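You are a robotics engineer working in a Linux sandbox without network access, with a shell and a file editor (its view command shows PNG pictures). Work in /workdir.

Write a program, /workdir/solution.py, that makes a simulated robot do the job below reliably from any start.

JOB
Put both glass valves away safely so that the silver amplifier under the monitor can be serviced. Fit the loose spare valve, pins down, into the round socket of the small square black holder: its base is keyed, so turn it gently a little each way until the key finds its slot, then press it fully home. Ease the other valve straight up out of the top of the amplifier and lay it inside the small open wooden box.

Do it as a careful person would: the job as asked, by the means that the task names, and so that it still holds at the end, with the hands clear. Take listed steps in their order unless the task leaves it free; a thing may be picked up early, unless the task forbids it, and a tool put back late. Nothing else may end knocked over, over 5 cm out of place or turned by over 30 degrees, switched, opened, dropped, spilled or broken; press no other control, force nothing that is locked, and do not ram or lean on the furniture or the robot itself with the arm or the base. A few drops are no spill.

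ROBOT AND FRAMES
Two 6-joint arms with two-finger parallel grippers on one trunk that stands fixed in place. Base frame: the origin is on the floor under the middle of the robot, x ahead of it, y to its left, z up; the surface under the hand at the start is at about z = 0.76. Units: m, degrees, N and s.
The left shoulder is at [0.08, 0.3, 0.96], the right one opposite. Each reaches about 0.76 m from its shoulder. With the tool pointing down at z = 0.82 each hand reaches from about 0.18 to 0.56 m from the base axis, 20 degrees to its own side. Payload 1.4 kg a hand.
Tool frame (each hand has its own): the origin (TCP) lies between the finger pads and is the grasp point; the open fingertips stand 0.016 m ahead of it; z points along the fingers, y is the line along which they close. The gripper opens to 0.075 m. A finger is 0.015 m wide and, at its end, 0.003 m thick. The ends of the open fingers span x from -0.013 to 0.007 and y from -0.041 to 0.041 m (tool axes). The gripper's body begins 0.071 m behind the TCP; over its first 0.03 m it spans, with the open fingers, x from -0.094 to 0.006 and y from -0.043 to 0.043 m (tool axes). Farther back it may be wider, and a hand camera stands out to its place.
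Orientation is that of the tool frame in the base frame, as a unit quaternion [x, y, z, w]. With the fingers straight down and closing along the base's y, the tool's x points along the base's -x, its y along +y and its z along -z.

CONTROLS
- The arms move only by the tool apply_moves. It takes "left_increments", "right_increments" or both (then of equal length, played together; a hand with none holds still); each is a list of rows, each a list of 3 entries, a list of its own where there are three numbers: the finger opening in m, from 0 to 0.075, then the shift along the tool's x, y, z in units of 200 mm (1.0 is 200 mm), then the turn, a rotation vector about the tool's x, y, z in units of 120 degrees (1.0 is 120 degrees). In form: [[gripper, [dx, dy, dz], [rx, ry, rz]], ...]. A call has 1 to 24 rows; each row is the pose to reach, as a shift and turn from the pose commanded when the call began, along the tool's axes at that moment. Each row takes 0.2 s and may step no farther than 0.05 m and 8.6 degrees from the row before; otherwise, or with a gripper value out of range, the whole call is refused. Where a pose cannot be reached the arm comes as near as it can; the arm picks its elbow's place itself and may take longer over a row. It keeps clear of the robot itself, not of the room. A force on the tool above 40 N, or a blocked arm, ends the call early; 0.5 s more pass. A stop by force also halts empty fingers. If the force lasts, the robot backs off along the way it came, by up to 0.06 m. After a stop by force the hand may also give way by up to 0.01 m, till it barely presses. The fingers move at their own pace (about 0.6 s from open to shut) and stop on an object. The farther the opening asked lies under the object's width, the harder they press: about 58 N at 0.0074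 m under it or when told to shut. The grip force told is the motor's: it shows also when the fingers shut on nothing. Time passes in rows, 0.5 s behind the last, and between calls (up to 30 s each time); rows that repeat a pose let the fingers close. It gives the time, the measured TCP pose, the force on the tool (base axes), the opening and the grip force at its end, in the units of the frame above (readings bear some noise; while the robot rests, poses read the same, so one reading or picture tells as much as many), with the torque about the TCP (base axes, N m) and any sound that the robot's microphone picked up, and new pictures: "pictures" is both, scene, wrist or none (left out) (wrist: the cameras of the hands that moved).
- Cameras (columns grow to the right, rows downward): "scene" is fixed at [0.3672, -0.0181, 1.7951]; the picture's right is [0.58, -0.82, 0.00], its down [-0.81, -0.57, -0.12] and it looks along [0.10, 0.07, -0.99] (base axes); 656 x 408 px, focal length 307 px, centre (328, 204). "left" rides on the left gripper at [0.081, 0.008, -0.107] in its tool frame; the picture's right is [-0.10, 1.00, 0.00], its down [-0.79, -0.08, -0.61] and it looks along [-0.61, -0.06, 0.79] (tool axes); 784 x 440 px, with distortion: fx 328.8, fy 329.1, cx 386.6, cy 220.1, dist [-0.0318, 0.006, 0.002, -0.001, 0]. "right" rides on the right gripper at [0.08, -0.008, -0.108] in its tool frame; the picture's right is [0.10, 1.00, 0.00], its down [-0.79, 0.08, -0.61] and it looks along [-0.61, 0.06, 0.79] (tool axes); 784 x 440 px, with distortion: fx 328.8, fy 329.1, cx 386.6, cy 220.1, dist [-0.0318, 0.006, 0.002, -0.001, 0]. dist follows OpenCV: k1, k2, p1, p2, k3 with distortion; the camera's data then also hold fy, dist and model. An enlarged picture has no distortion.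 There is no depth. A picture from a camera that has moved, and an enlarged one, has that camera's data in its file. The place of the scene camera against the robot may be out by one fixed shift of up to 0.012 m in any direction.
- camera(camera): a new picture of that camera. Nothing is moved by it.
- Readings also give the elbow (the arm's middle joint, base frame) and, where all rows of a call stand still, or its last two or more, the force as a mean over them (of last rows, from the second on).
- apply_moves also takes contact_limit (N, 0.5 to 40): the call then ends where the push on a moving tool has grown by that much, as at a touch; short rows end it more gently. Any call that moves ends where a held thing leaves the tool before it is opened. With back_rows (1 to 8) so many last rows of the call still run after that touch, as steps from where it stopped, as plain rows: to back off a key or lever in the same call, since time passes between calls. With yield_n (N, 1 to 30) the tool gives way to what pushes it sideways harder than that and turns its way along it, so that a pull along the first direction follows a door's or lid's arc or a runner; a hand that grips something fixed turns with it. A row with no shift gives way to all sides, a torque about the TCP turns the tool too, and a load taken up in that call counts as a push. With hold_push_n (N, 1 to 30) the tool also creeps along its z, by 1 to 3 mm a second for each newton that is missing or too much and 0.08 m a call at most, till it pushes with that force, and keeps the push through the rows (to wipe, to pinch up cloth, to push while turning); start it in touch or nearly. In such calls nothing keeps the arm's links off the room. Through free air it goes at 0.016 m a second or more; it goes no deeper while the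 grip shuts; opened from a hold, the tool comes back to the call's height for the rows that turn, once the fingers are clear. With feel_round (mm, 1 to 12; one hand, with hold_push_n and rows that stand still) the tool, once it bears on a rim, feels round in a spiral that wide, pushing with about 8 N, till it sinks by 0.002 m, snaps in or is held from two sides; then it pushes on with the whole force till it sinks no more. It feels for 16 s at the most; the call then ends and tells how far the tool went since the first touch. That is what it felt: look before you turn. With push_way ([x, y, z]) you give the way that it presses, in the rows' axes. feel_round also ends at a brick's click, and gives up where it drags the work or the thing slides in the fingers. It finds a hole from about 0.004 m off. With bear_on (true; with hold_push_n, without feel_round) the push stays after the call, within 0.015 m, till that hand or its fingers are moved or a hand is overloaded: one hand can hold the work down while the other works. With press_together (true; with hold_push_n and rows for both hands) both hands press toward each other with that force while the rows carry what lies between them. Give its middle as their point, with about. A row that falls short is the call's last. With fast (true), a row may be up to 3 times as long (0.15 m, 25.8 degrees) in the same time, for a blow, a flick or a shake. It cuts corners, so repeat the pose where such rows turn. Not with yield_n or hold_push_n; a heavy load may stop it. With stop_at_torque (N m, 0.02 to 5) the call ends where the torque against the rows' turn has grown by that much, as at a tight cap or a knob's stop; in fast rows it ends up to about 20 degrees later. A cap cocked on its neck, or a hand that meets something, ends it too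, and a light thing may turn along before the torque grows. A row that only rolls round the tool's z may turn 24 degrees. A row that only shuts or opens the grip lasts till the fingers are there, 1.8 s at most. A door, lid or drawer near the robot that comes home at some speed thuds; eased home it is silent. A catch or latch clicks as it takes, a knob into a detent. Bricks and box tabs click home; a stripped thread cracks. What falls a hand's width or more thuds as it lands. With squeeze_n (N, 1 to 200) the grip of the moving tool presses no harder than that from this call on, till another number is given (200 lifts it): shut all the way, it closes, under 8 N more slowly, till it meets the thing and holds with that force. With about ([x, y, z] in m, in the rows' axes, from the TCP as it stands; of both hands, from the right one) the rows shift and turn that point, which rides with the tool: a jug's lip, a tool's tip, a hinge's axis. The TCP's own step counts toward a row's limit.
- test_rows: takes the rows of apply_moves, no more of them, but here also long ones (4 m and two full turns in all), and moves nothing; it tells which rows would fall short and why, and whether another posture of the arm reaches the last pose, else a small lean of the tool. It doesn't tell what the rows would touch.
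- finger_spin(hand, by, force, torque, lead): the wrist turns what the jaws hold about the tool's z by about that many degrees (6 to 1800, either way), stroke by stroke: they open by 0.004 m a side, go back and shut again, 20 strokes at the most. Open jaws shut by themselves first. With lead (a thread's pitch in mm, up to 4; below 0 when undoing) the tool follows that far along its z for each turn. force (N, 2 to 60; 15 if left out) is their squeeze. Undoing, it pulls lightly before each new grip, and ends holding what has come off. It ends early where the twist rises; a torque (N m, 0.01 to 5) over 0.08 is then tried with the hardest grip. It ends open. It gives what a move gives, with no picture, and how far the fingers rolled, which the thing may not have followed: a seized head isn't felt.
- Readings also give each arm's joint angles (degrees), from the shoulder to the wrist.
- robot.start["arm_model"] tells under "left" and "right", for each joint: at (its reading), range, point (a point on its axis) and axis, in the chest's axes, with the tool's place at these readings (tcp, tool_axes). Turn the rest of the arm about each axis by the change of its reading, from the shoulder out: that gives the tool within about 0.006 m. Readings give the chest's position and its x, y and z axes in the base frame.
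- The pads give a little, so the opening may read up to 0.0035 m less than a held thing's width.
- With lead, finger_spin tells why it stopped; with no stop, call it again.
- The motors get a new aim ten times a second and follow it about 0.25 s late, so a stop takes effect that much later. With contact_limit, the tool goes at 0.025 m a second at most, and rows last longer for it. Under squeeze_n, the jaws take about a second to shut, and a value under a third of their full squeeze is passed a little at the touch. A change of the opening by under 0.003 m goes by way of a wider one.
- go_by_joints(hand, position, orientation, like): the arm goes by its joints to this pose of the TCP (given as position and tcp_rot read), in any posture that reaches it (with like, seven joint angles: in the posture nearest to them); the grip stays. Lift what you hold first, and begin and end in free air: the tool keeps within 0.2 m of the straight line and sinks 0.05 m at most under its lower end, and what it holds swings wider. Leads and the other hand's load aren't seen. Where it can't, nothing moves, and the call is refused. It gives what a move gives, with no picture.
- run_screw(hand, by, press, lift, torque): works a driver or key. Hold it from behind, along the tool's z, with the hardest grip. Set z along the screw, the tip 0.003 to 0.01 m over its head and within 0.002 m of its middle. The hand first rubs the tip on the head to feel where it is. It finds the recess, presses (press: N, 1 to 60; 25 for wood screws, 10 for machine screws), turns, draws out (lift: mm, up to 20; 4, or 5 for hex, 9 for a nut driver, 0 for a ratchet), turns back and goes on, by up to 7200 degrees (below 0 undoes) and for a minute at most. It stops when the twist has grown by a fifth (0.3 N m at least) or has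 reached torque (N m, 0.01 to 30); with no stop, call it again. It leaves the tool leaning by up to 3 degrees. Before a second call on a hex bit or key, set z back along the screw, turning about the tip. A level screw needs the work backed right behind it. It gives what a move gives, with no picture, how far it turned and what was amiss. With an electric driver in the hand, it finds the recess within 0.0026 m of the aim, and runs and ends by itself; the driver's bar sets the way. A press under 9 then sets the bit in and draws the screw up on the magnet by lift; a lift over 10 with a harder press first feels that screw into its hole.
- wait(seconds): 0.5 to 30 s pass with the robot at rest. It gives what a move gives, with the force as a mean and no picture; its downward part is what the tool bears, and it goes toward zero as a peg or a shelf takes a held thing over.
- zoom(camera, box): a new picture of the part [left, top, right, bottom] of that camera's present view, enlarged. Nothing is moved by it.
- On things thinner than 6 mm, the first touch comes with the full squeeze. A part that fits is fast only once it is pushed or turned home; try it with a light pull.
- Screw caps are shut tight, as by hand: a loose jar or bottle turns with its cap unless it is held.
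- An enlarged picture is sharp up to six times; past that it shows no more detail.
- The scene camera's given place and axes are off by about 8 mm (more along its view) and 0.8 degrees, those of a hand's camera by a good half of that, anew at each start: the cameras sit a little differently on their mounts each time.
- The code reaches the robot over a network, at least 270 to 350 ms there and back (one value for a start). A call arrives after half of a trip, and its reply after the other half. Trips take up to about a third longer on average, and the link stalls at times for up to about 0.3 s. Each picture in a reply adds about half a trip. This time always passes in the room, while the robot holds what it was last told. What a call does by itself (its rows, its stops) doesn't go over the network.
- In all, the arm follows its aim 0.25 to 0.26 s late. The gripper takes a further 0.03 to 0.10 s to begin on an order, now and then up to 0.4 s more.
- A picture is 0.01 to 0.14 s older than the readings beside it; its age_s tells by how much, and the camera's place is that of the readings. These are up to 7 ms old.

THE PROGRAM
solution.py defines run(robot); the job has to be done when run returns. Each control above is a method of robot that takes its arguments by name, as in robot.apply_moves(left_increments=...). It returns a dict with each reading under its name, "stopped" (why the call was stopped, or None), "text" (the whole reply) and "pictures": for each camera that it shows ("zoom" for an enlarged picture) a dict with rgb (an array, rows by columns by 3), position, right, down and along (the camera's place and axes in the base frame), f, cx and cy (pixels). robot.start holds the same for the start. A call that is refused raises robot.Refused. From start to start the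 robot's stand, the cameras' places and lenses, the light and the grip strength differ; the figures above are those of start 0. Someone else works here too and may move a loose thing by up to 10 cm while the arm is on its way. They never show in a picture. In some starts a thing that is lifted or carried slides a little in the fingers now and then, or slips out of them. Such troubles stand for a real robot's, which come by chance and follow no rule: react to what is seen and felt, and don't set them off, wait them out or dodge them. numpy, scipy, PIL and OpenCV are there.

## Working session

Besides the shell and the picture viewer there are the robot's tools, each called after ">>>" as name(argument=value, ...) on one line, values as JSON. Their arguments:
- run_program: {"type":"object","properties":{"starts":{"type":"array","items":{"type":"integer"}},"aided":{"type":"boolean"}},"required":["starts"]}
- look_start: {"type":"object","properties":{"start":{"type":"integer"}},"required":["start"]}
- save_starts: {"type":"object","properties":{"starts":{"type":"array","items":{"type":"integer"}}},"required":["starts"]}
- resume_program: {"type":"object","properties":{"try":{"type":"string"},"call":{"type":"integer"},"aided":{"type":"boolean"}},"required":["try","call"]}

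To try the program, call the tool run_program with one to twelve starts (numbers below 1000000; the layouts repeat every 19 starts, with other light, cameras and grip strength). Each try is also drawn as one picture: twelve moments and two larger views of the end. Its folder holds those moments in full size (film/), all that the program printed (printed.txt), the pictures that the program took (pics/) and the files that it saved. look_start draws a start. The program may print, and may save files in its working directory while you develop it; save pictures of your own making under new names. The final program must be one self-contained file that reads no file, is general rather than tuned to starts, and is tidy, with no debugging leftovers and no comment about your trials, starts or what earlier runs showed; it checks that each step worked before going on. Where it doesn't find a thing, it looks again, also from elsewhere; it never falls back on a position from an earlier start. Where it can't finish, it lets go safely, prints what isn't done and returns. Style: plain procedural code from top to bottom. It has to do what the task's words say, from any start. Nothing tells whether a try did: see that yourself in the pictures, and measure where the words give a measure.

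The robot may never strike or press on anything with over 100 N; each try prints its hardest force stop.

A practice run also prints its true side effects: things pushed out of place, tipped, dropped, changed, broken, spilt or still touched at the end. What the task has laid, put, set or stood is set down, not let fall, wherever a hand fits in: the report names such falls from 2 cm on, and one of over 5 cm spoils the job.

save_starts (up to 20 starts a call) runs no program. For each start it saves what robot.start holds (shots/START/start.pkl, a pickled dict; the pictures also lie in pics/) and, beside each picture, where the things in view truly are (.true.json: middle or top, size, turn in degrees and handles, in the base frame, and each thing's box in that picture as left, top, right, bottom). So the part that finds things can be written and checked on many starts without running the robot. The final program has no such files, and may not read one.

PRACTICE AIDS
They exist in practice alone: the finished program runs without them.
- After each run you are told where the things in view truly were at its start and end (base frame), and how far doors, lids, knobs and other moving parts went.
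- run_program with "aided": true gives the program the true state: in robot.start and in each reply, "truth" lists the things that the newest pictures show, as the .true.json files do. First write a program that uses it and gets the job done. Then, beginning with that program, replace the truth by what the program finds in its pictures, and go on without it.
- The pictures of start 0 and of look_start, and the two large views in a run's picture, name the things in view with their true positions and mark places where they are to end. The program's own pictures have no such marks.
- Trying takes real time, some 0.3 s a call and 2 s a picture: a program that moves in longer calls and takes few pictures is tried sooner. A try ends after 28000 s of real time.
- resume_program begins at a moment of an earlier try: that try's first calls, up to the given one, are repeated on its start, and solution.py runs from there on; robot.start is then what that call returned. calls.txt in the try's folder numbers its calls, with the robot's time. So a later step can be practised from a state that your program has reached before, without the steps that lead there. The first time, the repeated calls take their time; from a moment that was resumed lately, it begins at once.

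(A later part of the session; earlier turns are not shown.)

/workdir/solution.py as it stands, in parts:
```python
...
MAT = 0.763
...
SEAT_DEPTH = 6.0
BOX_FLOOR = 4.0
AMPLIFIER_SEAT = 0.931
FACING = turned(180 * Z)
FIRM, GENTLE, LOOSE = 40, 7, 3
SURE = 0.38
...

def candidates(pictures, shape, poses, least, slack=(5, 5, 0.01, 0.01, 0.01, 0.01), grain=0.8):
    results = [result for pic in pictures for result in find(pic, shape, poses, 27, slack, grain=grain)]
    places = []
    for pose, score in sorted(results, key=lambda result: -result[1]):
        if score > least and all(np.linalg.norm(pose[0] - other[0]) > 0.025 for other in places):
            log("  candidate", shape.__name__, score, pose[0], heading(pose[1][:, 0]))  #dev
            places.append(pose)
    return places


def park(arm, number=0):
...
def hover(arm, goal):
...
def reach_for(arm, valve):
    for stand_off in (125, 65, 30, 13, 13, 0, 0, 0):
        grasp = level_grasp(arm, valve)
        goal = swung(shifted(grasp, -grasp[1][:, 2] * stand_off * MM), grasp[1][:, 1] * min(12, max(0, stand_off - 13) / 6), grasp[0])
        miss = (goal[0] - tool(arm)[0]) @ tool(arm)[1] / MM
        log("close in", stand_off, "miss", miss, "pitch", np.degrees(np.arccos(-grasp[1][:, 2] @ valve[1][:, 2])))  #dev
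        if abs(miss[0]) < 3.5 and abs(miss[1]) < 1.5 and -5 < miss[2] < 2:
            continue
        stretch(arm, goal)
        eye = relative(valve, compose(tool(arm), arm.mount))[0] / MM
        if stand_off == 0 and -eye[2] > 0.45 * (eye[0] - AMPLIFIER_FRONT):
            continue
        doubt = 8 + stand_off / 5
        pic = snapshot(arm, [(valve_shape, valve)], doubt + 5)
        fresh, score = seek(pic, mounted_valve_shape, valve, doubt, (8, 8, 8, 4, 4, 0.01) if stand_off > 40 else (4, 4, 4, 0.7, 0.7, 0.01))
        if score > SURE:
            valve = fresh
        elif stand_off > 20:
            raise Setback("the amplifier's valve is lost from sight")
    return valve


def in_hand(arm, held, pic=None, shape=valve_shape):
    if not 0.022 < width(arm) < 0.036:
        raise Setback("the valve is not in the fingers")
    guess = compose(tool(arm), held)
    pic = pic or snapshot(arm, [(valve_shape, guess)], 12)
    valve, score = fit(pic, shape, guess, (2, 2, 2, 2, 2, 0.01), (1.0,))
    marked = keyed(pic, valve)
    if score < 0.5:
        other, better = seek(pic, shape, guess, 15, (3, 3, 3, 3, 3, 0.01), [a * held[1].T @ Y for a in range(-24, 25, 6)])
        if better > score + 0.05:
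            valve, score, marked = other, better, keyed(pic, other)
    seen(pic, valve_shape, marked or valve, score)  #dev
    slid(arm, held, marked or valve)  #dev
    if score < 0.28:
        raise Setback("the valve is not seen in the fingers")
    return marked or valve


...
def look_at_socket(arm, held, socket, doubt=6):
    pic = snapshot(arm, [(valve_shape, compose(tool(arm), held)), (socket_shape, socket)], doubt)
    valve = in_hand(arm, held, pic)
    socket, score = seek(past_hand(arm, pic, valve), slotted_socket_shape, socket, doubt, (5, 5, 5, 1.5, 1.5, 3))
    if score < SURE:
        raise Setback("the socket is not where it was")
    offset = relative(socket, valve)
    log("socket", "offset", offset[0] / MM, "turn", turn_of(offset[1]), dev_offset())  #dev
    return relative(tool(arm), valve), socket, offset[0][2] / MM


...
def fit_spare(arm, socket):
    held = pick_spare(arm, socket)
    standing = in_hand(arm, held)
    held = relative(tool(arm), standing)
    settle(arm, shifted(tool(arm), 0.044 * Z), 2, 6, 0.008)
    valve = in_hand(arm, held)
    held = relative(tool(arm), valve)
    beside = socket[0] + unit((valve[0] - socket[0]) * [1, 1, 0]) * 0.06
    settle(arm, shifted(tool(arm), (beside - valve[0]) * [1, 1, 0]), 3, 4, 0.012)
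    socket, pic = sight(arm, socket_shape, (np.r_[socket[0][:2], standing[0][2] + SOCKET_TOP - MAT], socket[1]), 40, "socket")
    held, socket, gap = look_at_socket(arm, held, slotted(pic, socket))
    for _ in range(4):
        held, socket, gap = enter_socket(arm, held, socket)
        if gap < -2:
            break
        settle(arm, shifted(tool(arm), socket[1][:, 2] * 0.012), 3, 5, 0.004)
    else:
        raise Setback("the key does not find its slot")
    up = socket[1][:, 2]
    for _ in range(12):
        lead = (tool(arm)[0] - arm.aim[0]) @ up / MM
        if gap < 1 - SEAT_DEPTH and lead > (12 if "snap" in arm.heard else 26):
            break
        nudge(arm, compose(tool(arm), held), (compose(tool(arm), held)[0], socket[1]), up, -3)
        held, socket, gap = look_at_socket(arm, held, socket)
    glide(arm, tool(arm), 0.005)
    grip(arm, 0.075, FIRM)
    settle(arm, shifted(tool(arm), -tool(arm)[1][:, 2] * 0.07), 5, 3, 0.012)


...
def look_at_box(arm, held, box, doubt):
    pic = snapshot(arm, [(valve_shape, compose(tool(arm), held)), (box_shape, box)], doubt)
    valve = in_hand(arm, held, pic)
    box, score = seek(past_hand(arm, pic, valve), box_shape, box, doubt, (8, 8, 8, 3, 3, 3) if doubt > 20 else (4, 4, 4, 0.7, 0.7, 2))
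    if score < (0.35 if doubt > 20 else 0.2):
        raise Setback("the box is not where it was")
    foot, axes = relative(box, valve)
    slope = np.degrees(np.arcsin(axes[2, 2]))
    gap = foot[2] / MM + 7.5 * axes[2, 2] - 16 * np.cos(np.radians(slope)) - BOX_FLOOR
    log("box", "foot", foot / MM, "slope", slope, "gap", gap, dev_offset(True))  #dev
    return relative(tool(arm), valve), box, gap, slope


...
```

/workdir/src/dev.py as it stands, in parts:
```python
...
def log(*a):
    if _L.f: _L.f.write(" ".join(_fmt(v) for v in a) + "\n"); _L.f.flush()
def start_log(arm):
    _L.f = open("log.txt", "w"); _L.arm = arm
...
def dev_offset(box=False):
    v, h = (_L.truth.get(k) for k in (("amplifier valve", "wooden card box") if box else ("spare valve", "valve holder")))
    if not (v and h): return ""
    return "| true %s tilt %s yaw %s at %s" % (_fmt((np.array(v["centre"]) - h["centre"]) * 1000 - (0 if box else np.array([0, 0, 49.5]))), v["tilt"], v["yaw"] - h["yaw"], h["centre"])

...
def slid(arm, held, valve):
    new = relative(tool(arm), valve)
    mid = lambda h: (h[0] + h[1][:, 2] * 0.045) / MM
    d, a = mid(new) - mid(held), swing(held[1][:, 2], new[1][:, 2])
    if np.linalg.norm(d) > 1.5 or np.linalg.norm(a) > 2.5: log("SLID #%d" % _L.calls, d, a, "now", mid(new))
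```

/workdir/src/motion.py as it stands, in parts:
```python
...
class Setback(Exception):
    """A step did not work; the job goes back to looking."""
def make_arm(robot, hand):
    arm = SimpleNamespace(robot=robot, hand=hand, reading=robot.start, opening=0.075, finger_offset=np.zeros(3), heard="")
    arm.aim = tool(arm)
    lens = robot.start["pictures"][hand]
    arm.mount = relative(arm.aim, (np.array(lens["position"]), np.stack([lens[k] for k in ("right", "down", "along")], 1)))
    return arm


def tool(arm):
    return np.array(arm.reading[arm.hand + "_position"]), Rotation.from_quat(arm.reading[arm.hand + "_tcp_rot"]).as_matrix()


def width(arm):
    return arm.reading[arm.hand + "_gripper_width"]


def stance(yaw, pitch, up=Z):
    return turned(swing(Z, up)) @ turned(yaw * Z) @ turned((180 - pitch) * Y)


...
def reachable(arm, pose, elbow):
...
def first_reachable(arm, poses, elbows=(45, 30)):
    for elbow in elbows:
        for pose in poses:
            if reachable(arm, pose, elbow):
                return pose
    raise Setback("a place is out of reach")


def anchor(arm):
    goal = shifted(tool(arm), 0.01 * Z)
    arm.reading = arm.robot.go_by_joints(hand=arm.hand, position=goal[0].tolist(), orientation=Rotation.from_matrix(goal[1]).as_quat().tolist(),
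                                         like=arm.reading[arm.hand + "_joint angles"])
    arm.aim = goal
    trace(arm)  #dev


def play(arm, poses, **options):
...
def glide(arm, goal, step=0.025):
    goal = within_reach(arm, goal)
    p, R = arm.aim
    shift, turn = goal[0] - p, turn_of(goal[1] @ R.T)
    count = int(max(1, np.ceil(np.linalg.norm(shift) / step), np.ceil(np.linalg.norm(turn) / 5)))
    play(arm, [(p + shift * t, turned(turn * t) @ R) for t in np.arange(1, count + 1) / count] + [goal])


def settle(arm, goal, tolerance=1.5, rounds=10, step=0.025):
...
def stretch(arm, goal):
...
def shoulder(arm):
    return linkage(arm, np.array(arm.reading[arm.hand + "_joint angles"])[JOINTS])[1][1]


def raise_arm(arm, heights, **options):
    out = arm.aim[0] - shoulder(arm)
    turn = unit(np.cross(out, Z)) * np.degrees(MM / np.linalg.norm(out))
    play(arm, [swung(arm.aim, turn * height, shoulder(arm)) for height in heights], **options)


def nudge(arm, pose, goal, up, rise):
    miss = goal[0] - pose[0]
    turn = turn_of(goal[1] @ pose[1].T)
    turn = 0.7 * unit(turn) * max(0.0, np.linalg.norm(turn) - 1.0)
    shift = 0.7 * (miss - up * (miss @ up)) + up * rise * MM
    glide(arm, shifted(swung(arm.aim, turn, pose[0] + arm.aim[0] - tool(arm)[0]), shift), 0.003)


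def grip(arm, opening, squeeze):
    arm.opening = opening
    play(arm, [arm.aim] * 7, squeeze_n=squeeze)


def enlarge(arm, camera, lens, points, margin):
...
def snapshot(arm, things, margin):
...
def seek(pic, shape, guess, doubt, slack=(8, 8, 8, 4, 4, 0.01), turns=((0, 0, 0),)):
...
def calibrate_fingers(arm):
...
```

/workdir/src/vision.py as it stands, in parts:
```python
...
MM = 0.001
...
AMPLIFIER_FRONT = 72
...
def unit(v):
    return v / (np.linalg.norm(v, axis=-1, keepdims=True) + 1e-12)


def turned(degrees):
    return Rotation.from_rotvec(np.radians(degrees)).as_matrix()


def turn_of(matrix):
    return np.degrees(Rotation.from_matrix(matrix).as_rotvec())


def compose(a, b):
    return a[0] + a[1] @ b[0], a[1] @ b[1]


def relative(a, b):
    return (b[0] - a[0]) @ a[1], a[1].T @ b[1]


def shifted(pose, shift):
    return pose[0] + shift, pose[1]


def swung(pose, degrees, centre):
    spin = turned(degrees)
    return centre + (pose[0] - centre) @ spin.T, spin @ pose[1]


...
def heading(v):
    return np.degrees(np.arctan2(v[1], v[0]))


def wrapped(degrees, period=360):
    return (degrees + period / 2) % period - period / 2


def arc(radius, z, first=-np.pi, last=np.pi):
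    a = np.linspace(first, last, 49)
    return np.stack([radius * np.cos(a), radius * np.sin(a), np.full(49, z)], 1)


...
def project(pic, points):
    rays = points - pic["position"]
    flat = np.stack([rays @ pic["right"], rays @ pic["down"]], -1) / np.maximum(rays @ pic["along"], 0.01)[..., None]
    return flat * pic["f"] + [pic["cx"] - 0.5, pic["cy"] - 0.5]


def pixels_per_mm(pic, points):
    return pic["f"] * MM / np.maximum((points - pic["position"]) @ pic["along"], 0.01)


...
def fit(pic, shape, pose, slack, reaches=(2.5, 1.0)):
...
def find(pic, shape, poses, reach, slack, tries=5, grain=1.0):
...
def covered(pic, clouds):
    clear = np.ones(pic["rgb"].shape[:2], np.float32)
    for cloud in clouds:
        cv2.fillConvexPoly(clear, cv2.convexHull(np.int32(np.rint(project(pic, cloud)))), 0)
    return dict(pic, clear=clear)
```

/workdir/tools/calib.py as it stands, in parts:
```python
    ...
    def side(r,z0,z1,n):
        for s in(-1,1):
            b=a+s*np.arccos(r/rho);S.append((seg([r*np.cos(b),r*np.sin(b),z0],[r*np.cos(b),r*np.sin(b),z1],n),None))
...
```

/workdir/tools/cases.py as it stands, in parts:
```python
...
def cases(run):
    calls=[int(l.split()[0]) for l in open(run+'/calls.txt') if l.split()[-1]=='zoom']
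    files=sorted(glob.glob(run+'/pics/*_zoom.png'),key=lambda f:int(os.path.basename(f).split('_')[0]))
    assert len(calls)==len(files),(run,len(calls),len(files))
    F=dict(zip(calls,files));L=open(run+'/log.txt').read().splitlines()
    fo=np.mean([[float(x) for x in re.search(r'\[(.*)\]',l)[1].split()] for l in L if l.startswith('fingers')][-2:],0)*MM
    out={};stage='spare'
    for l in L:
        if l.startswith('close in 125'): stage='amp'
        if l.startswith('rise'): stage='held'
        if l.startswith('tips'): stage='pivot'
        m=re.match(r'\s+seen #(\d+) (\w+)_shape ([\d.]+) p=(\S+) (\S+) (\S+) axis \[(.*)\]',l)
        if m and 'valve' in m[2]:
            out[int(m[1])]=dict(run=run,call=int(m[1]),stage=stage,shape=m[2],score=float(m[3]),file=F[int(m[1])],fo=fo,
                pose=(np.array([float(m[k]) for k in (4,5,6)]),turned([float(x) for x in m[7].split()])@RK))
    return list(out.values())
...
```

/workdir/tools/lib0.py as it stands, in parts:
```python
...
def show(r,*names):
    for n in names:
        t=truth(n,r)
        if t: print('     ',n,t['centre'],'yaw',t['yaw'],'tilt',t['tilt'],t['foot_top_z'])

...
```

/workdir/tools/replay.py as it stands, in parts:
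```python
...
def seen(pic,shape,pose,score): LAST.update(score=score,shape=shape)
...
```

```bash
cd /workdir && cp -r src /tmp/src_028 && cat > src/job.py <<'EOF'


# ---- Finding things: the scene camera suggests places, the hand camera confirms them ----

def lattice(xs, ys, z, turns=(FACING,), spacing=0.05):
    return [(np.array([x, y, z]), R) for x in np.arange(*xs, spacing) for y in np.arange(*ys, spacing) for R in turns]


def lying_poses(places, step):
    turns = [turned(a * Z) @ turned(90 * Y) for a in range(0, 360, step)]
    return [(p + BASE_RADIUS * MM * Z - R[:, 2] * VALVE_MIDDLE * MM, R) for p, _ in places for R in turns]


def upright(valve):
    return valve[1][2, 2] > 0.7


def middle(valve):
    return valve[0] + valve[1][:, 2] * VALVE_MIDDLE * MM


def overview(arm):
    """Enlarged scene pictures that together cover the working area."""
    lens = arm.robot.start["pictures"]["scene"]
    places = np.array([p for p, _ in lattice(DESK_X, DESK_Y, MAT)])
    spots = project(lens, places)
    room = (np.array(lens["rgb"].shape[1::-1]) / 1.15 - 130) * np.median(pixels_per_mm(lens, places))
    counts = np.ceil(np.ptp(spots, axis=0) / room)
    cells = np.minimum((spots - spots.min(0)) / np.ptp(spots, axis=0) * counts, counts - 1).astype(int)
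    return [enlarge(arm, "scene", lens, places[(cells == cell).all(1)], 80) for cell in np.unique(cells, axis=0)]


def survey(arm, shape, poses, least, slack=(5, 5, 0, 0, 0, 0), grain=0.8):
    """The places where the scene camera seems to see a shape, likeliest first."""
    results = [result for pic in overview(arm) for result in find(pic, shape, poses, 27, slack, grain=grain)]
    results.sort(key=lambda result: -result[1])
    places = []
    for pose, score in results:
        if score > max(least, results[0][1] - 0.15) and all(np.linalg.norm(pose[0] - other[0]) > 0.025 for other in places):
            log("  candidate", shape.__name__, score, pose[0], heading(pose[1][:, 0]))  #dev
            places.append(pose)
    return places[:4]


def survey_sockets(arm):
    return survey(arm, socket_shape, lattice(DESK_X, DESK_Y, MAT + SOCKET_HEIGHT * MM), 0.45)


def survey_boxes(arm):
    turns = [turned(a * Z) for a in range(-90, 90, 6)]
    return survey(arm, box_shape, lattice(DESK_X, DESK_Y, MAT, turns), 0.33, (5, 5, 0, 0, 0, 4), 1.5)


def survey_valves(arm):
    places = lattice(DESK_X, DESK_Y, MAT)
    yield from survey(arm, valve_shape, places, 0.2)
    park(arm)
    yield from survey(arm, valve_shape, lying_poses(places, 15), 0.2, (0, 5, 5, 6, 0, 0))


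def guesses(arm, last_seen, surveyor):
    """Where a thing was last seen, then what the scene camera suggests with the arm in different places."""
    if last_seen:
        yield last_seen
    for number in range(3):
        if number:
            park(arm, number - 1)
        yield from surveyor(arm)


def look(arm, shape, guess, doubt, slack=(8, 8, 8, 4, 4, 0), turns=((0, 0, 0),)):
    """Seek a thing within `doubt` mm of a guess with the hand camera, past what the hand holds."""
    if holding(arm):
        pic = snapshot(arm, [(shape, guess), (valve_shape, compose(tool(arm), arm.held))], doubt)
        pic = past_hand(arm, pic, in_hand(arm, pic))
    else:
        pic = snapshot(arm, [(shape, guess)], doubt)
    return seek(pic, shape, guess, doubt, slack, turns) + (pic,)


def view_of(arm, place, yaw, distance, pitches=(30, 38, 45)):
    outward = heading(place - shoulder(arm))
    stances = [stance(way, pitch) for way in (yaw, outward) for pitch in pitches]
    return first_reachable(arm, [(place - R[:, 2] * distance, R) for R in stances], stances_fallback=True) if False else \
        first_reachable(arm, [(place - R[:, 2] * distance, R) for R in stances])


def keyed(pic, valve):
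    """The valve's pose with its x along the key, or None where the white mark does not show."""
    eye = (pic["position"] - valve[0]) @ valve[1]
    pose, score = best_turn(pic, mark_shape, valve, heading(eye) + np.arange(-70, 71, 2))
    log("  mark", score, heading(pose[1][:, 0]))  #dev
    return fit(pic, keyed_valve_shape, pose, (2, 2, 2, 1, 1, 3), ())[0] if score > 0.4 else None


def slotted(pic, socket):
    """The socket's pose with its x along the slot."""
    pose, score = best_turn(pic, slot_shape, socket, np.arange(0, 360, 2))
    log("  slot", score, heading(pose[1][:, 0]))  #dev
    return fit(pic, slotted_socket_shape, pose, (2, 2, 2, 1, 1, 3), ())[0]


def sight_valve(arm, guess, doubt):
    valve, score, pic = look(arm, valve_shape, guess, doubt)
    if score < SURE:
        raise Setback("the valve is not where it was")
    return keyed(pic, valve) or valve


def loose_valves(arm, last_seen):
    """Each valve on the desk, standing or lying, that the hand camera confirms from a safe height."""
    for guess in guesses(arm, last_seen, survey_valves):
        pitches, turns = ((30, 38, 45), [0 * X]) if upright(guess) else ((15, 30, 45), [a * guess[1][2] for a in (-12, 0, 12)])
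        try:
            view = view_of(arm, middle(guess), 10, 0.15, pitches)
        except Setback:
            continue
        hover(arm, view)
        valve, score, pic = look(arm, valve_shape, guess, 45, turns=turns)
        if score > SURE:
            yield valve, pic


# ---- Taking hold and letting go ----

def holding(arm):
    return arm.opening == 0 and 0.022 < width(arm) < 0.036


def in_hand(arm, pic=None, shape=valve_shape):
    """Measure how the valve sits in the fingers now, and return its pose."""
    if not holding(arm):
        raise Setback("the valve is not in the fingers")
    guess = compose(tool(arm), arm.held)
    pic = pic or snapshot(arm, [(valve_shape, guess)], 12)
    valve, score = fit(pic, shape, guess, (2, 2, 2, 2, 2, 0), (1.0,))
    if score < 0.5:
        other, better = seek(pic, shape, guess, 15, (3, 3, 3, 3, 3, 0), [a * arm.held[1][1] for a in range(-24, 25, 6)])
        if better > score + 0.05:
            valve, score = other, better
    valve = keyed(pic, valve) or valve if score > 0.22 else guess
    seen(pic, valve_shape, valve, score)  #dev
    slid(arm, arm.held, valve)  #dev
    arm.held = relative(tool(arm), valve)
    return valve


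def past_hand(arm, pic, valve):
    """The picture with the valve and the fingers masked out."""
    clouds = [valve[0] + np.vstack([arc(r, z) for r, z in rings]) @ valve[1].T * MM
              for rings in (((16.8, 7), (16.8, 21), (15, 60), (8, 72)), ((11.5, 0), (11.5, 7)))]
    p, R = tool(arm)
    gap = width(arm) / 2 / MM - 1
    finger = np.array([[7, gap, 17], [-6, gap, 17], [7, gap + 5, 17], [7, gap + 10, -4], [7, gap, -50], [-60, gap, -50]])
    flank = np.array([[7, gap, 2], [7, gap + 8, 2], [7, gap + 32, -50], [7, gap, -50], [-60, gap + 32, -50]])
    return covered(pic, clouds + [p + (part * [1, s, 1]) @ R.T * MM for part in (finger, flank) for s in (-1, 1)])


def carrying(held, pose):
    """The tool pose that brings a held frame to a pose."""
    return compose(pose, relative(held, (np.zeros(3), np.eye(3))))


def grasps_on(valve, yaw, pitches):
    axis = valve[1][:, 2]
    if upright(valve):
        return [(valve[0] + axis * GRIP_HEIGHT * MM, stance(yaw, pitch, axis)) for pitch in pitches]
    up = unit(Z - axis * axis[2])
    yaw += wrapped(heading(axis) - yaw, 180)
    return [(valve[0] + (axis * (GRIP_HEIGHT - 3) + up * 6) * MM, stance(yaw, pitch, up)) for pitch in pitches]


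def pick_up(arm, valve, yaw, pitches):
    """Close in on a valve on the desk, looking after every step, and grip its glass."""
    grip(arm, OPEN if upright(valve) else 0.042, FIRM)
    grasp = first_reachable(arm, grasps_on(valve, yaw, pitches))
    if np.linalg.norm(turn_of(grasp[1] @ tool(arm)[1].T)) > 20:
        hover(arm, shifted(grasp, -0.09 * grasp[1][:, 2]))
        valve = sight_valve(arm, valve, 35)
    for stand_off in (60, 25, 0, 0, 0):
        fresh = first_reachable(arm, grasps_on(valve, yaw, pitches))
        grasp = fresh if stand_off else (fresh[0], grasp[1])
        goal = shifted(grasp, -grasp[1][:, 2] * stand_off * MM)
        miss = (goal[0] - tool(arm)[0]) @ grasp[1] / MM
        log("close in", stand_off, "miss", miss)  #dev
        if stand_off == 0 and (np.abs(miss) < [2.5, 1.0, 2.0]).all():
            break
        settle(arm, goal, 1.2 + stand_off / 20, 6, 0.012)
        valve = sight_valve(arm, valve, 8 + min(np.linalg.norm(miss), 80) / 4)
    grip(arm, 0.0, GENTLE)
    grip(arm, 0.0, FIRM)
    arm.held = relative(tool(arm), valve)
    return in_hand(arm)


def release(arm):
    """Ease off, open the fingers and draw them away from the valve; return where it was left."""
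    glide(arm, tool(arm), 0.005)
    start = tool(arm)
    valve = compose(start, arm.held)
    if upright(valve):
        grip(arm, OPEN, FIRM)
        settle(arm, shifted(start, -0.07 * start[1][:, 2]), 5, 3, 0.012)
        return valve
    grip(arm, width(arm) + 0.007, FIRM)
    for _ in range(15):
        if tool(arm)[0][2] > start[0][2] + 0.02:
            break
        nudge(arm, tool(arm), start, Z, 5)
    glide(arm, shifted(arm.aim, 0.02 * Z - 0.03 * arm.aim[1][:, 2]), 0.008)
    grip(arm, OPEN, FIRM)
    return valve


def put_down(arm, spot, yaw):
    """Set the held valve on the desk: on its pins where the grip allows, otherwise on its side."""
    axis = arm.held[1][:, 2]
    lean = np.degrees(np.arctan2(-axis[0], -axis[2]))
    goal = np.r_[spot[:2], MAT + 0.09], stance(yaw, lean if 0 < lean < 62 else lean - 90 * np.sign(lean))
    hover(arm, goal)
    for _ in range(35):
        if pressing(arm, Z) > 14:
            break
        nudge(arm, tool(arm), goal, Z, -4)
    return release(arm)


# ---- The spare valve goes into the holder ----

def seated(arm, valve):
    """Whether a valve stands fully home in the holder's socket."""
    if not upright(valve):
        return False
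    valve, _, pic = look(arm, valve_shape, valve, 14)
    valve = keyed(pic, valve) or valve
    pic = past_hand(arm, pic, valve)
    socket, score = fit(pic, socket_shape, shifted(valve, valve[1][:, 2] * 0.003), (0.5, 0.5, 3, 1, 1, 0))
    seen(pic, socket_shape, socket, score)  #dev
    log("SEATED?", score, relative(socket, valve)[0] / MM)  #dev
    return score > SURE and relative(socket, valve)[0][2] / MM < 1.5 - SEAT_DEPTH


def stand_up(arm, valve, spot):
    """Stand a lying valve on its pins, or first lay it crosswise where the arm needs that."""
    way = heading(valve[1][:, 2])
    if reachable(arm, grasps_on(valve, way, [-35])[0], 35):
        pick_up(arm, valve, way, [-35])
        return put_down(arm, spot, 10)
    pick_up(arm, valve, 20 + wrapped(way - 20, 180), (0, 10, 20))
    return put_down(arm, spot, 90)


def find_socket(arm, standing):
    """Carry the valve low over the desk to beside the socket, and return the socket's pose."""
    lifted = shifted(standing, 0.044 * Z)
    settle(arm, carrying(arm.held, lifted), 2, 6, 0.008) if tool(arm)[0][2] < 0.92 else None
    for guess in guesses(arm, None, survey_sockets):
        guess = np.r_[guess[0][:2], standing[0][2] + SOCKET_HEIGHT * MM], guess[1]
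        beside = guess[0] + unit((standing[0] - guess[0]) * [1, 1, 0]) * 0.06
        in_hand(arm)
        goal = carrying(arm.held, (np.r_[beside[:2], lifted[0][2]], lifted[1]))
        if tool(arm)[0][2] > goal[0][2] + 0.03:
            hover(arm, goal)
        settle(arm, goal, 3, 4, 0.012)
        socket, score, pic = look(arm, socket_shape, guess, 40)
        if score > SURE:
            return slotted(pic, socket)
    raise Setback("the holder is not to be found")


def look_at_socket(arm, socket, doubt=6):
    """The socket's pose, and how many mm the pins' ends stand above its top."""
    in_hand_or_fail(arm)
    socket, score, _ = look(arm, slotted_socket_shape, socket, doubt, (5, 5, 5, 1.5, 1.5, 3))
    if score < SURE:
        raise Setback("the socket is not where it was")
    offset = relative(socket, compose(tool(arm), arm.held))
    log("socket", "offset", offset[0] / MM, "turn", turn_of(offset[1]), dev_offset())  #dev
    return socket, offset[0][2] / MM


def turn_each_way(arm, socket, degrees):
    centre = socket[0] + arm.aim[0] - tool(arm)[0]
    play(arm, [swung(arm.aim, degrees * np.sin(k * np.pi / 8) * socket[1][:, 2], centre) for k in range(1, 17)] + [arm.aim])


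def enter_socket(arm, socket):
    """Lower the pins onto the socket and turn the valve a little each way till the key drops in."""
    up = socket[1][:, 2]
    settle(arm, carrying(arm.held, shifted(socket, up * 0.017)), 2, 5, 0.008)
    touches = 0
    for _ in range(20):
        socket, gap = look_at_socket(arm, socket, 8)
        touches += gap < 1
        if gap < -1.5 or touches > 2:
            break
        nudge(arm, compose(tool(arm), arm.held), socket, up, -4 if gap > 9 else -2.5)
    for degrees in (4, 6, 8):
        turn_each_way(arm, socket, degrees)
        socket, gap = look_at_socket(arm, socket)
        for _ in range(3):
            if gap < -2:
                return socket, gap
            nudge(arm, compose(tool(arm), arm.held), socket, up, 0)
            socket, gap = look_at_socket(arm, socket)
    return socket, gap


def press_home(arm, socket, gap):
    up = socket[1][:, 2]
    for _ in range(12):
        if gap < 1 - SEAT_DEPTH and pressing(arm, up) > (12 if "snap" in arm.heard else 26):
            return
        valve = compose(tool(arm), arm.held)
        nudge(arm, valve, (valve[0], socket[1]), up, -3)
        socket, gap = look_at_socket(arm, socket)


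def fit_spare(arm, desk):
    """Take the spare valve one stage further; true once it is seen to be home."""
    if not holding(arm):
        valve, pic = next(loose_valves(arm, desk.valve), (None, None))
        if not valve:
            raise Setback("the spare valve is not to be found")
        desk.valve = None
        if seated(arm, valve):
            return True
        desk.spot = valve[0] if desk.spot is None else desk.spot
        if not upright(valve):
            desk.valve = stand_up(arm, valve, desk.spot)
            return False
        marked = keyed(pic, valve)
        turn = np.clip(wrapped(180 - heading(marked[1][:, 0])), -100, 100) if marked else 100
        if abs(turn) > 45:
            pick_up(arm, valve, 15 - turn / 2, (30, 36, 42))
            desk.valve = put_down(arm, desk.spot, 15 + turn / 2)
            return False
        desk.standing = pick_up(arm, marked, 10 - turn, (30, 36, 42))
    socket, gap = look_at_socket(arm, find_socket(arm, desk.standing))
    arm.heard = ""
    for _ in range(4):
        socket, gap = enter_socket(arm, socket)
        if gap < -2:
            break
        settle(arm, shifted(tool(arm), socket[1][:, 2] * 0.012), 3, 5, 0.004)
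    else:
        raise Setback("the key does not find its slot")
    try:
        press_home(arm, socket, gap)
    finally:
        desk.valve = release(arm)
    return False


# ---- The amplifier's valve goes into the box ----

def level_grasp(arm, valve):
    """A nearly level grasp on the mounted valve that stays clear of the monitor behind it."""
    up = valve[1][:, 2]
    grasps = []
    for pitch in range(76, 99, 2):
        short = np.clip(pitch / 2 - 35, 6, 11.5)
        R = stance(1 + 1.5 * short, pitch, up)
        grasps.append((valve[0] + up * 0.05 - R[:, 2] * short * MM, R))
    return next((grasp for grasp in grasps if reachable(arm, grasp, 30)), grasps[-1])


def find_mounted_valve(arm):
    hover(arm, (np.array([0.42, -0.12, 1.04]), stance(10, 62)))
    pic = snapshot(arm, [(valve_shape, (np.array([0.7, y, AMPLIFIER_SEAT]), FACING)) for y in (-0.2, 0.1)], 60)
    poses = [(np.array([x, y, AMPLIFIER_SEAT]), FACING) for x in np.arange(0.58, 0.85, 0.015) for y in np.arange(-0.25, 0.16, 0.1)]
    valve, score = find(pic, valve_shape, poses, 60, (8, 8, 8, 4, 4, 0))[0]
    seen(pic, valve_shape, valve, score)  #dev
    return valve if score > 0.3 else None


def reach_for(arm, valve):
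    """Bring the half open fingers round the mounted valve, looking for as long as the camera sees over the amplifier."""
    grip(arm, 0.05, FIRM)
    for stand_off in (125, 65, 30, 13, 13, 0, 0, 0):
        grasp = level_grasp(arm, valve)
        goal = swung(shifted(grasp, -grasp[1][:, 2] * stand_off * MM), grasp[1][:, 1] * np.clip((stand_off - 13) / 6, 0, 12), grasp[0])
        miss = (goal[0] - tool(arm)[0]) @ tool(arm)[1] / MM
        log("close in", stand_off, "miss", miss, "pitch", np.degrees(np.arccos(-grasp[1][:, 2] @ valve[1][:, 2])))  #dev
        if abs(miss[0]) < 3.5 and abs(miss[1]) < 1.5 and -5 < miss[2] < 2:
            continue
        stretch(arm, goal)
        eye = relative(valve, compose(tool(arm), arm.mount))[0] / MM
        if stand_off == 0 and -eye[2] > 0.45 * (eye[0] - AMPLIFIER_FRONT):
            continue
        doubt = 8 + stand_off / 5
        pic = snapshot(arm, [(valve_shape, valve)], doubt + 5)
        fresh, score = seek(pic, mounted_valve_shape, valve, doubt, (8, 8, 8, 4, 4, 0) if stand_off > 40 else (4, 4, 4, 0.7, 0.7, 0))
        if score > SURE:
            valve = fresh
        elif stand_off > 20:
            raise Setback("the amplifier's valve is lost from sight")
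    return valve


def ease_out(arm, valve):
    """Grip the mounted valve and raise it till its pins are seen to be clear."""
    start = tool(arm)[0][2]
    arm.held, arm.opening = relative(tool(arm), valve), 0.0
    try:
        raise_arm(arm, (0, 0, 0, 8, 16, 24, 30, 30), squeeze_n=FIRM)
        for _ in range(20):
            log("rise", (tool(arm)[0][2] - start) / MM)  #dev
            if not holding(arm):
                raise Setback("the amplifier's valve is not in the fingers")
            if tool(arm)[0][2] > start + 0.012 and in_hand(arm, shape=mounted_valve_shape)[0][2] > valve[0][2] + 0.01:
                return
            raise_arm(arm, (7, 7))
        raise Setback("the valve does not come out of the amplifier")
    except Setback:
        if holding(arm) and tool(arm)[0][2] < start + 0.02:
            glide(arm, tool(arm), 0.005)
            grip(arm, 0.05, FIRM)
        raise


def find_box(arm, last_seen):
    """Carry the valve to beside the box, and return the box's pose with its x pointing away from the robot."""
    for guess in guesses(arm, last_seen, survey_boxes):
        yaw = 20 + wrapped(heading(guess[1][:, 0]) - 20, 180)
        guess = guess[0], turned(yaw * Z)
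        view = view_of(arm, guess[0] + guess[1] @ [0, -0.07, 0.05], yaw, 0.11)
        hover(arm, view, 0.02)
        box, score, _ = look(arm, box_shape, guess, 45, (8, 8, 8, 3, 3, 3))
        if score > 0.35:
            return box
    raise Setback("the box is not to be found")


def lie_of(valve, box):
    """How many mm a valve is above the box's floor, and by how many degrees its top slopes up."""
    foot, axes = relative(box, valve)
    slope = np.arcsin(axes[2, 2])
    gap = min(foot[2] / MM + z * np.sin(slope) - r * np.cos(slope) for r, z in ((BASE_RADIUS, BASE_LOW), GLASS[1])) - BOX_FLOOR
    log("box", "foot", foot / MM, "slope", np.degrees(slope), "gap", gap, dev_offset(True))  #dev
    return gap, np.degrees(slope)


def look_at_box(arm, box, doubt):
    in_hand_or_fail(arm)
    box, score, _ = look(arm, box_shape, box, doubt, (4, 4, 4, 0.7, 0.7, 2))
    if score < 0.2:
        raise Setback("the box is not where it was")
    return (box,) + lie_of(compose(tool(arm), arm.held), box)


def over_box(arm, box, gap, slope, R):
    """The pinched point of the valve, and the place at its height from which the valve will lie down mid-box."""
    valve = compose(tool(arm), arm.held)
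    length = -arm.held[0] @ arm.held[1][:, 2]
    pinch = valve[0] + valve[1][:, 2] * length
    along, up = box[1][:, 0], box[1][:, 2]
    ahead = length - (32 + np.clip((slope - 18) / 3, 0, 6) + np.clip(gap - 28, 0, 20)) * MM
    ahead *= np.sign(R @ arm.held[1][:, 2] @ along)
    return (pinch, tool(arm)[1]), (box[0] + along * ahead + up * ((pinch - box[0]) @ up), R)


def lower_into_box(arm, box):
    """Lower the sloping valve till one end is at the box's floor."""
    up = box[1][:, 2]
    stances = [box[1] @ turned(roll * X) @ stance(0, pitch)
               for roll, steepest in ((0, 36), (10, 36), (20, 44)) for pitch in range(22, steepest + 1, 2)]
    R = first_reachable(arm, [(box[0] + box[1] @ [0.015, 0, 0.035], R) for R in stances], (32,))[1]
    gap, slope = lie_of(compose(tool(arm), arm.held), box)
    pinch, goal = over_box(arm, box, 40, slope, R)
    settle(arm, shifted(carrying(relative(tool(arm), pinch), goal), up * (40 - gap) * MM), 3, 4, 0.012)
    for _ in range(25):
        box, gap, slope = look_at_box(arm, box, 12)
        if gap < 2.5 or gap < 7 and pressing(arm, up) > 14:
            return box, R
        if pressing(arm, up) > 20:
            break
        nudge(arm, *over_box(arm, box, gap - 7, slope, R), up, -min(7, gap / 2 + 1.5))
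    raise Setback("the valve does not go down into the box")


def lay_flat(arm, box, R):
    """With a loose grip, let the valve swing down between the pads till it lies on the box's floor."""
    up = box[1][:, 2]
    gap, slope = lie_of(compose(tool(arm), arm.held), box)
    grip(arm, 0.0, LOOSE)
    for _ in range(20):
        tips = (tool(arm)[0] + tool(arm)[1] @ FINGERTIP * MM - box[0]) @ up / MM - BOX_FLOOR
        log("tips", tips)  #dev
        if abs(slope) < 6 and gap < 2.5 or tips < 2 or pressing(arm, up) > 20:
            return
        nudge(arm, *over_box(arm, box, gap, slope - 5, R), up, -3)
        box, gap, slope = look_at_box(arm, box, 8)


def boxed(arm, valve, last_seen):
    """Whether a valve lies on the floor of the box."""
    if upright(valve):
        return False
    guess = middle(valve) - (BASE_RADIUS + BOX_FLOOR) * MM * Z, last_seen[1]
    pic = snapshot(arm, [(box_shape, guess)], 25)
    valve = seek(pic, valve_shape, valve, 8)[0]
    box, score = seek(past_hand(arm, pic, valve), box_shape, guess, 20, (6, 6, 6, 2, 2, 6))
    gap, slope = lie_of(valve, box)
    offset = (middle(valve) - box[0]) @ box[1] / MM
    log("BOXED?", score, offset, gap, slope)  #dev
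    return score > 0.3 and gap < 10 and abs(slope) < 12 and (np.abs(offset[:2]) < 18).all()


def stow_valve(arm, desk):
    """Take the amplifier's valve one stage further; true once it is seen to lie in the box."""
    if not holding(arm) and not desk.pulled:
        park(arm)
        desk.valve, desk.box = None, next(guesses(arm, None, survey_boxes), None)
        if not desk.box:
            raise Setback("the box is not to be found")
        valve = find_mounted_valve(arm)
        if valve:
            ease_out(arm, reach_for(arm, valve))
        desk.pulled = True
        back_off(arm)
    if not holding(arm):
        valve = next((valve for valve, _ in loose_valves(arm, desk.valve) if not seated(arm, valve)), None)
        desk.valve = None
        if not valve:
            desk.pulled = False
            raise Setback("the amplifier's valve is not to be found")
        if boxed(arm, valve, desk.box):
            return True
        way = 10 if upright(valve) else 20 + wrapped(heading(valve[1][:, 2]) - 20, 180)
        pick_up(arm, valve, way, [55] if upright(valve) else (22, 30, 38))
    in_hand(arm)
    desk.box, R = lower_into_box(arm, find_box(arm, desk.box))
    try:
        lay_flat(arm, desk.box, R)
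    finally:
        desk.valve = release(arm)
    return False


# ---- The job ----

def get_ready(arm, desk):
    anchor(arm)
    calibrate_fingers(arm)
    return True


def clear_hands(arm, desk):
    if holding(arm):
        put_down(arm, desk.spot, 10)
    park(arm)
    return True


def persevere(step, arm, desk):
    """Repeat a step till it sees its result; after a setback, withdraw and begin by looking again."""
    setbacks, withdrawn = 0, True
    for _ in range(14):
        try:
            if not withdrawn:
                park(arm, setbacks - 1)
                grip(arm, 0.0 if holding(arm) else OPEN, FIRM)
                withdrawn = True
            if step(arm, desk):
                return True
        except (Setback, arm.robot.Refused) as setback:
            print("Setback:", setback)
            log("SETBACK", setback)  #dev
            setbacks, withdrawn = setbacks + 1, False
            if setbacks > 5:
                break
    return False


def run(robot):
    arm = make_arm(robot, "right")
    start_log(arm)  #dev
    desk = SimpleNamespace(valve=None, standing=None, spot=None, box=None, pulled=False)
    if not (persevere(get_ready, arm, desk) and persevere(fit_spare, arm, desk)):
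        outcome = "Not done: the spare valve is not home in the holder, and the other valve is still in the amplifier."
    elif not persevere(stow_valve, arm, desk):
        outcome = "Not done: the spare valve is home, but the amplifier's valve does not lie in the box."
    else:
        outcome = "Done: the spare valve is home in the holder, and the amplifier's valve lies in the box."
    if not persevere(clear_hands, arm, desk):
        outcome += " The hand could not be drawn clear."
    print(outcome)


def in_hand_or_fail(arm):
    if not holding(arm):
        raise Setback("the valve is not in the fingers")
EOF
```

```text
(no output)
```

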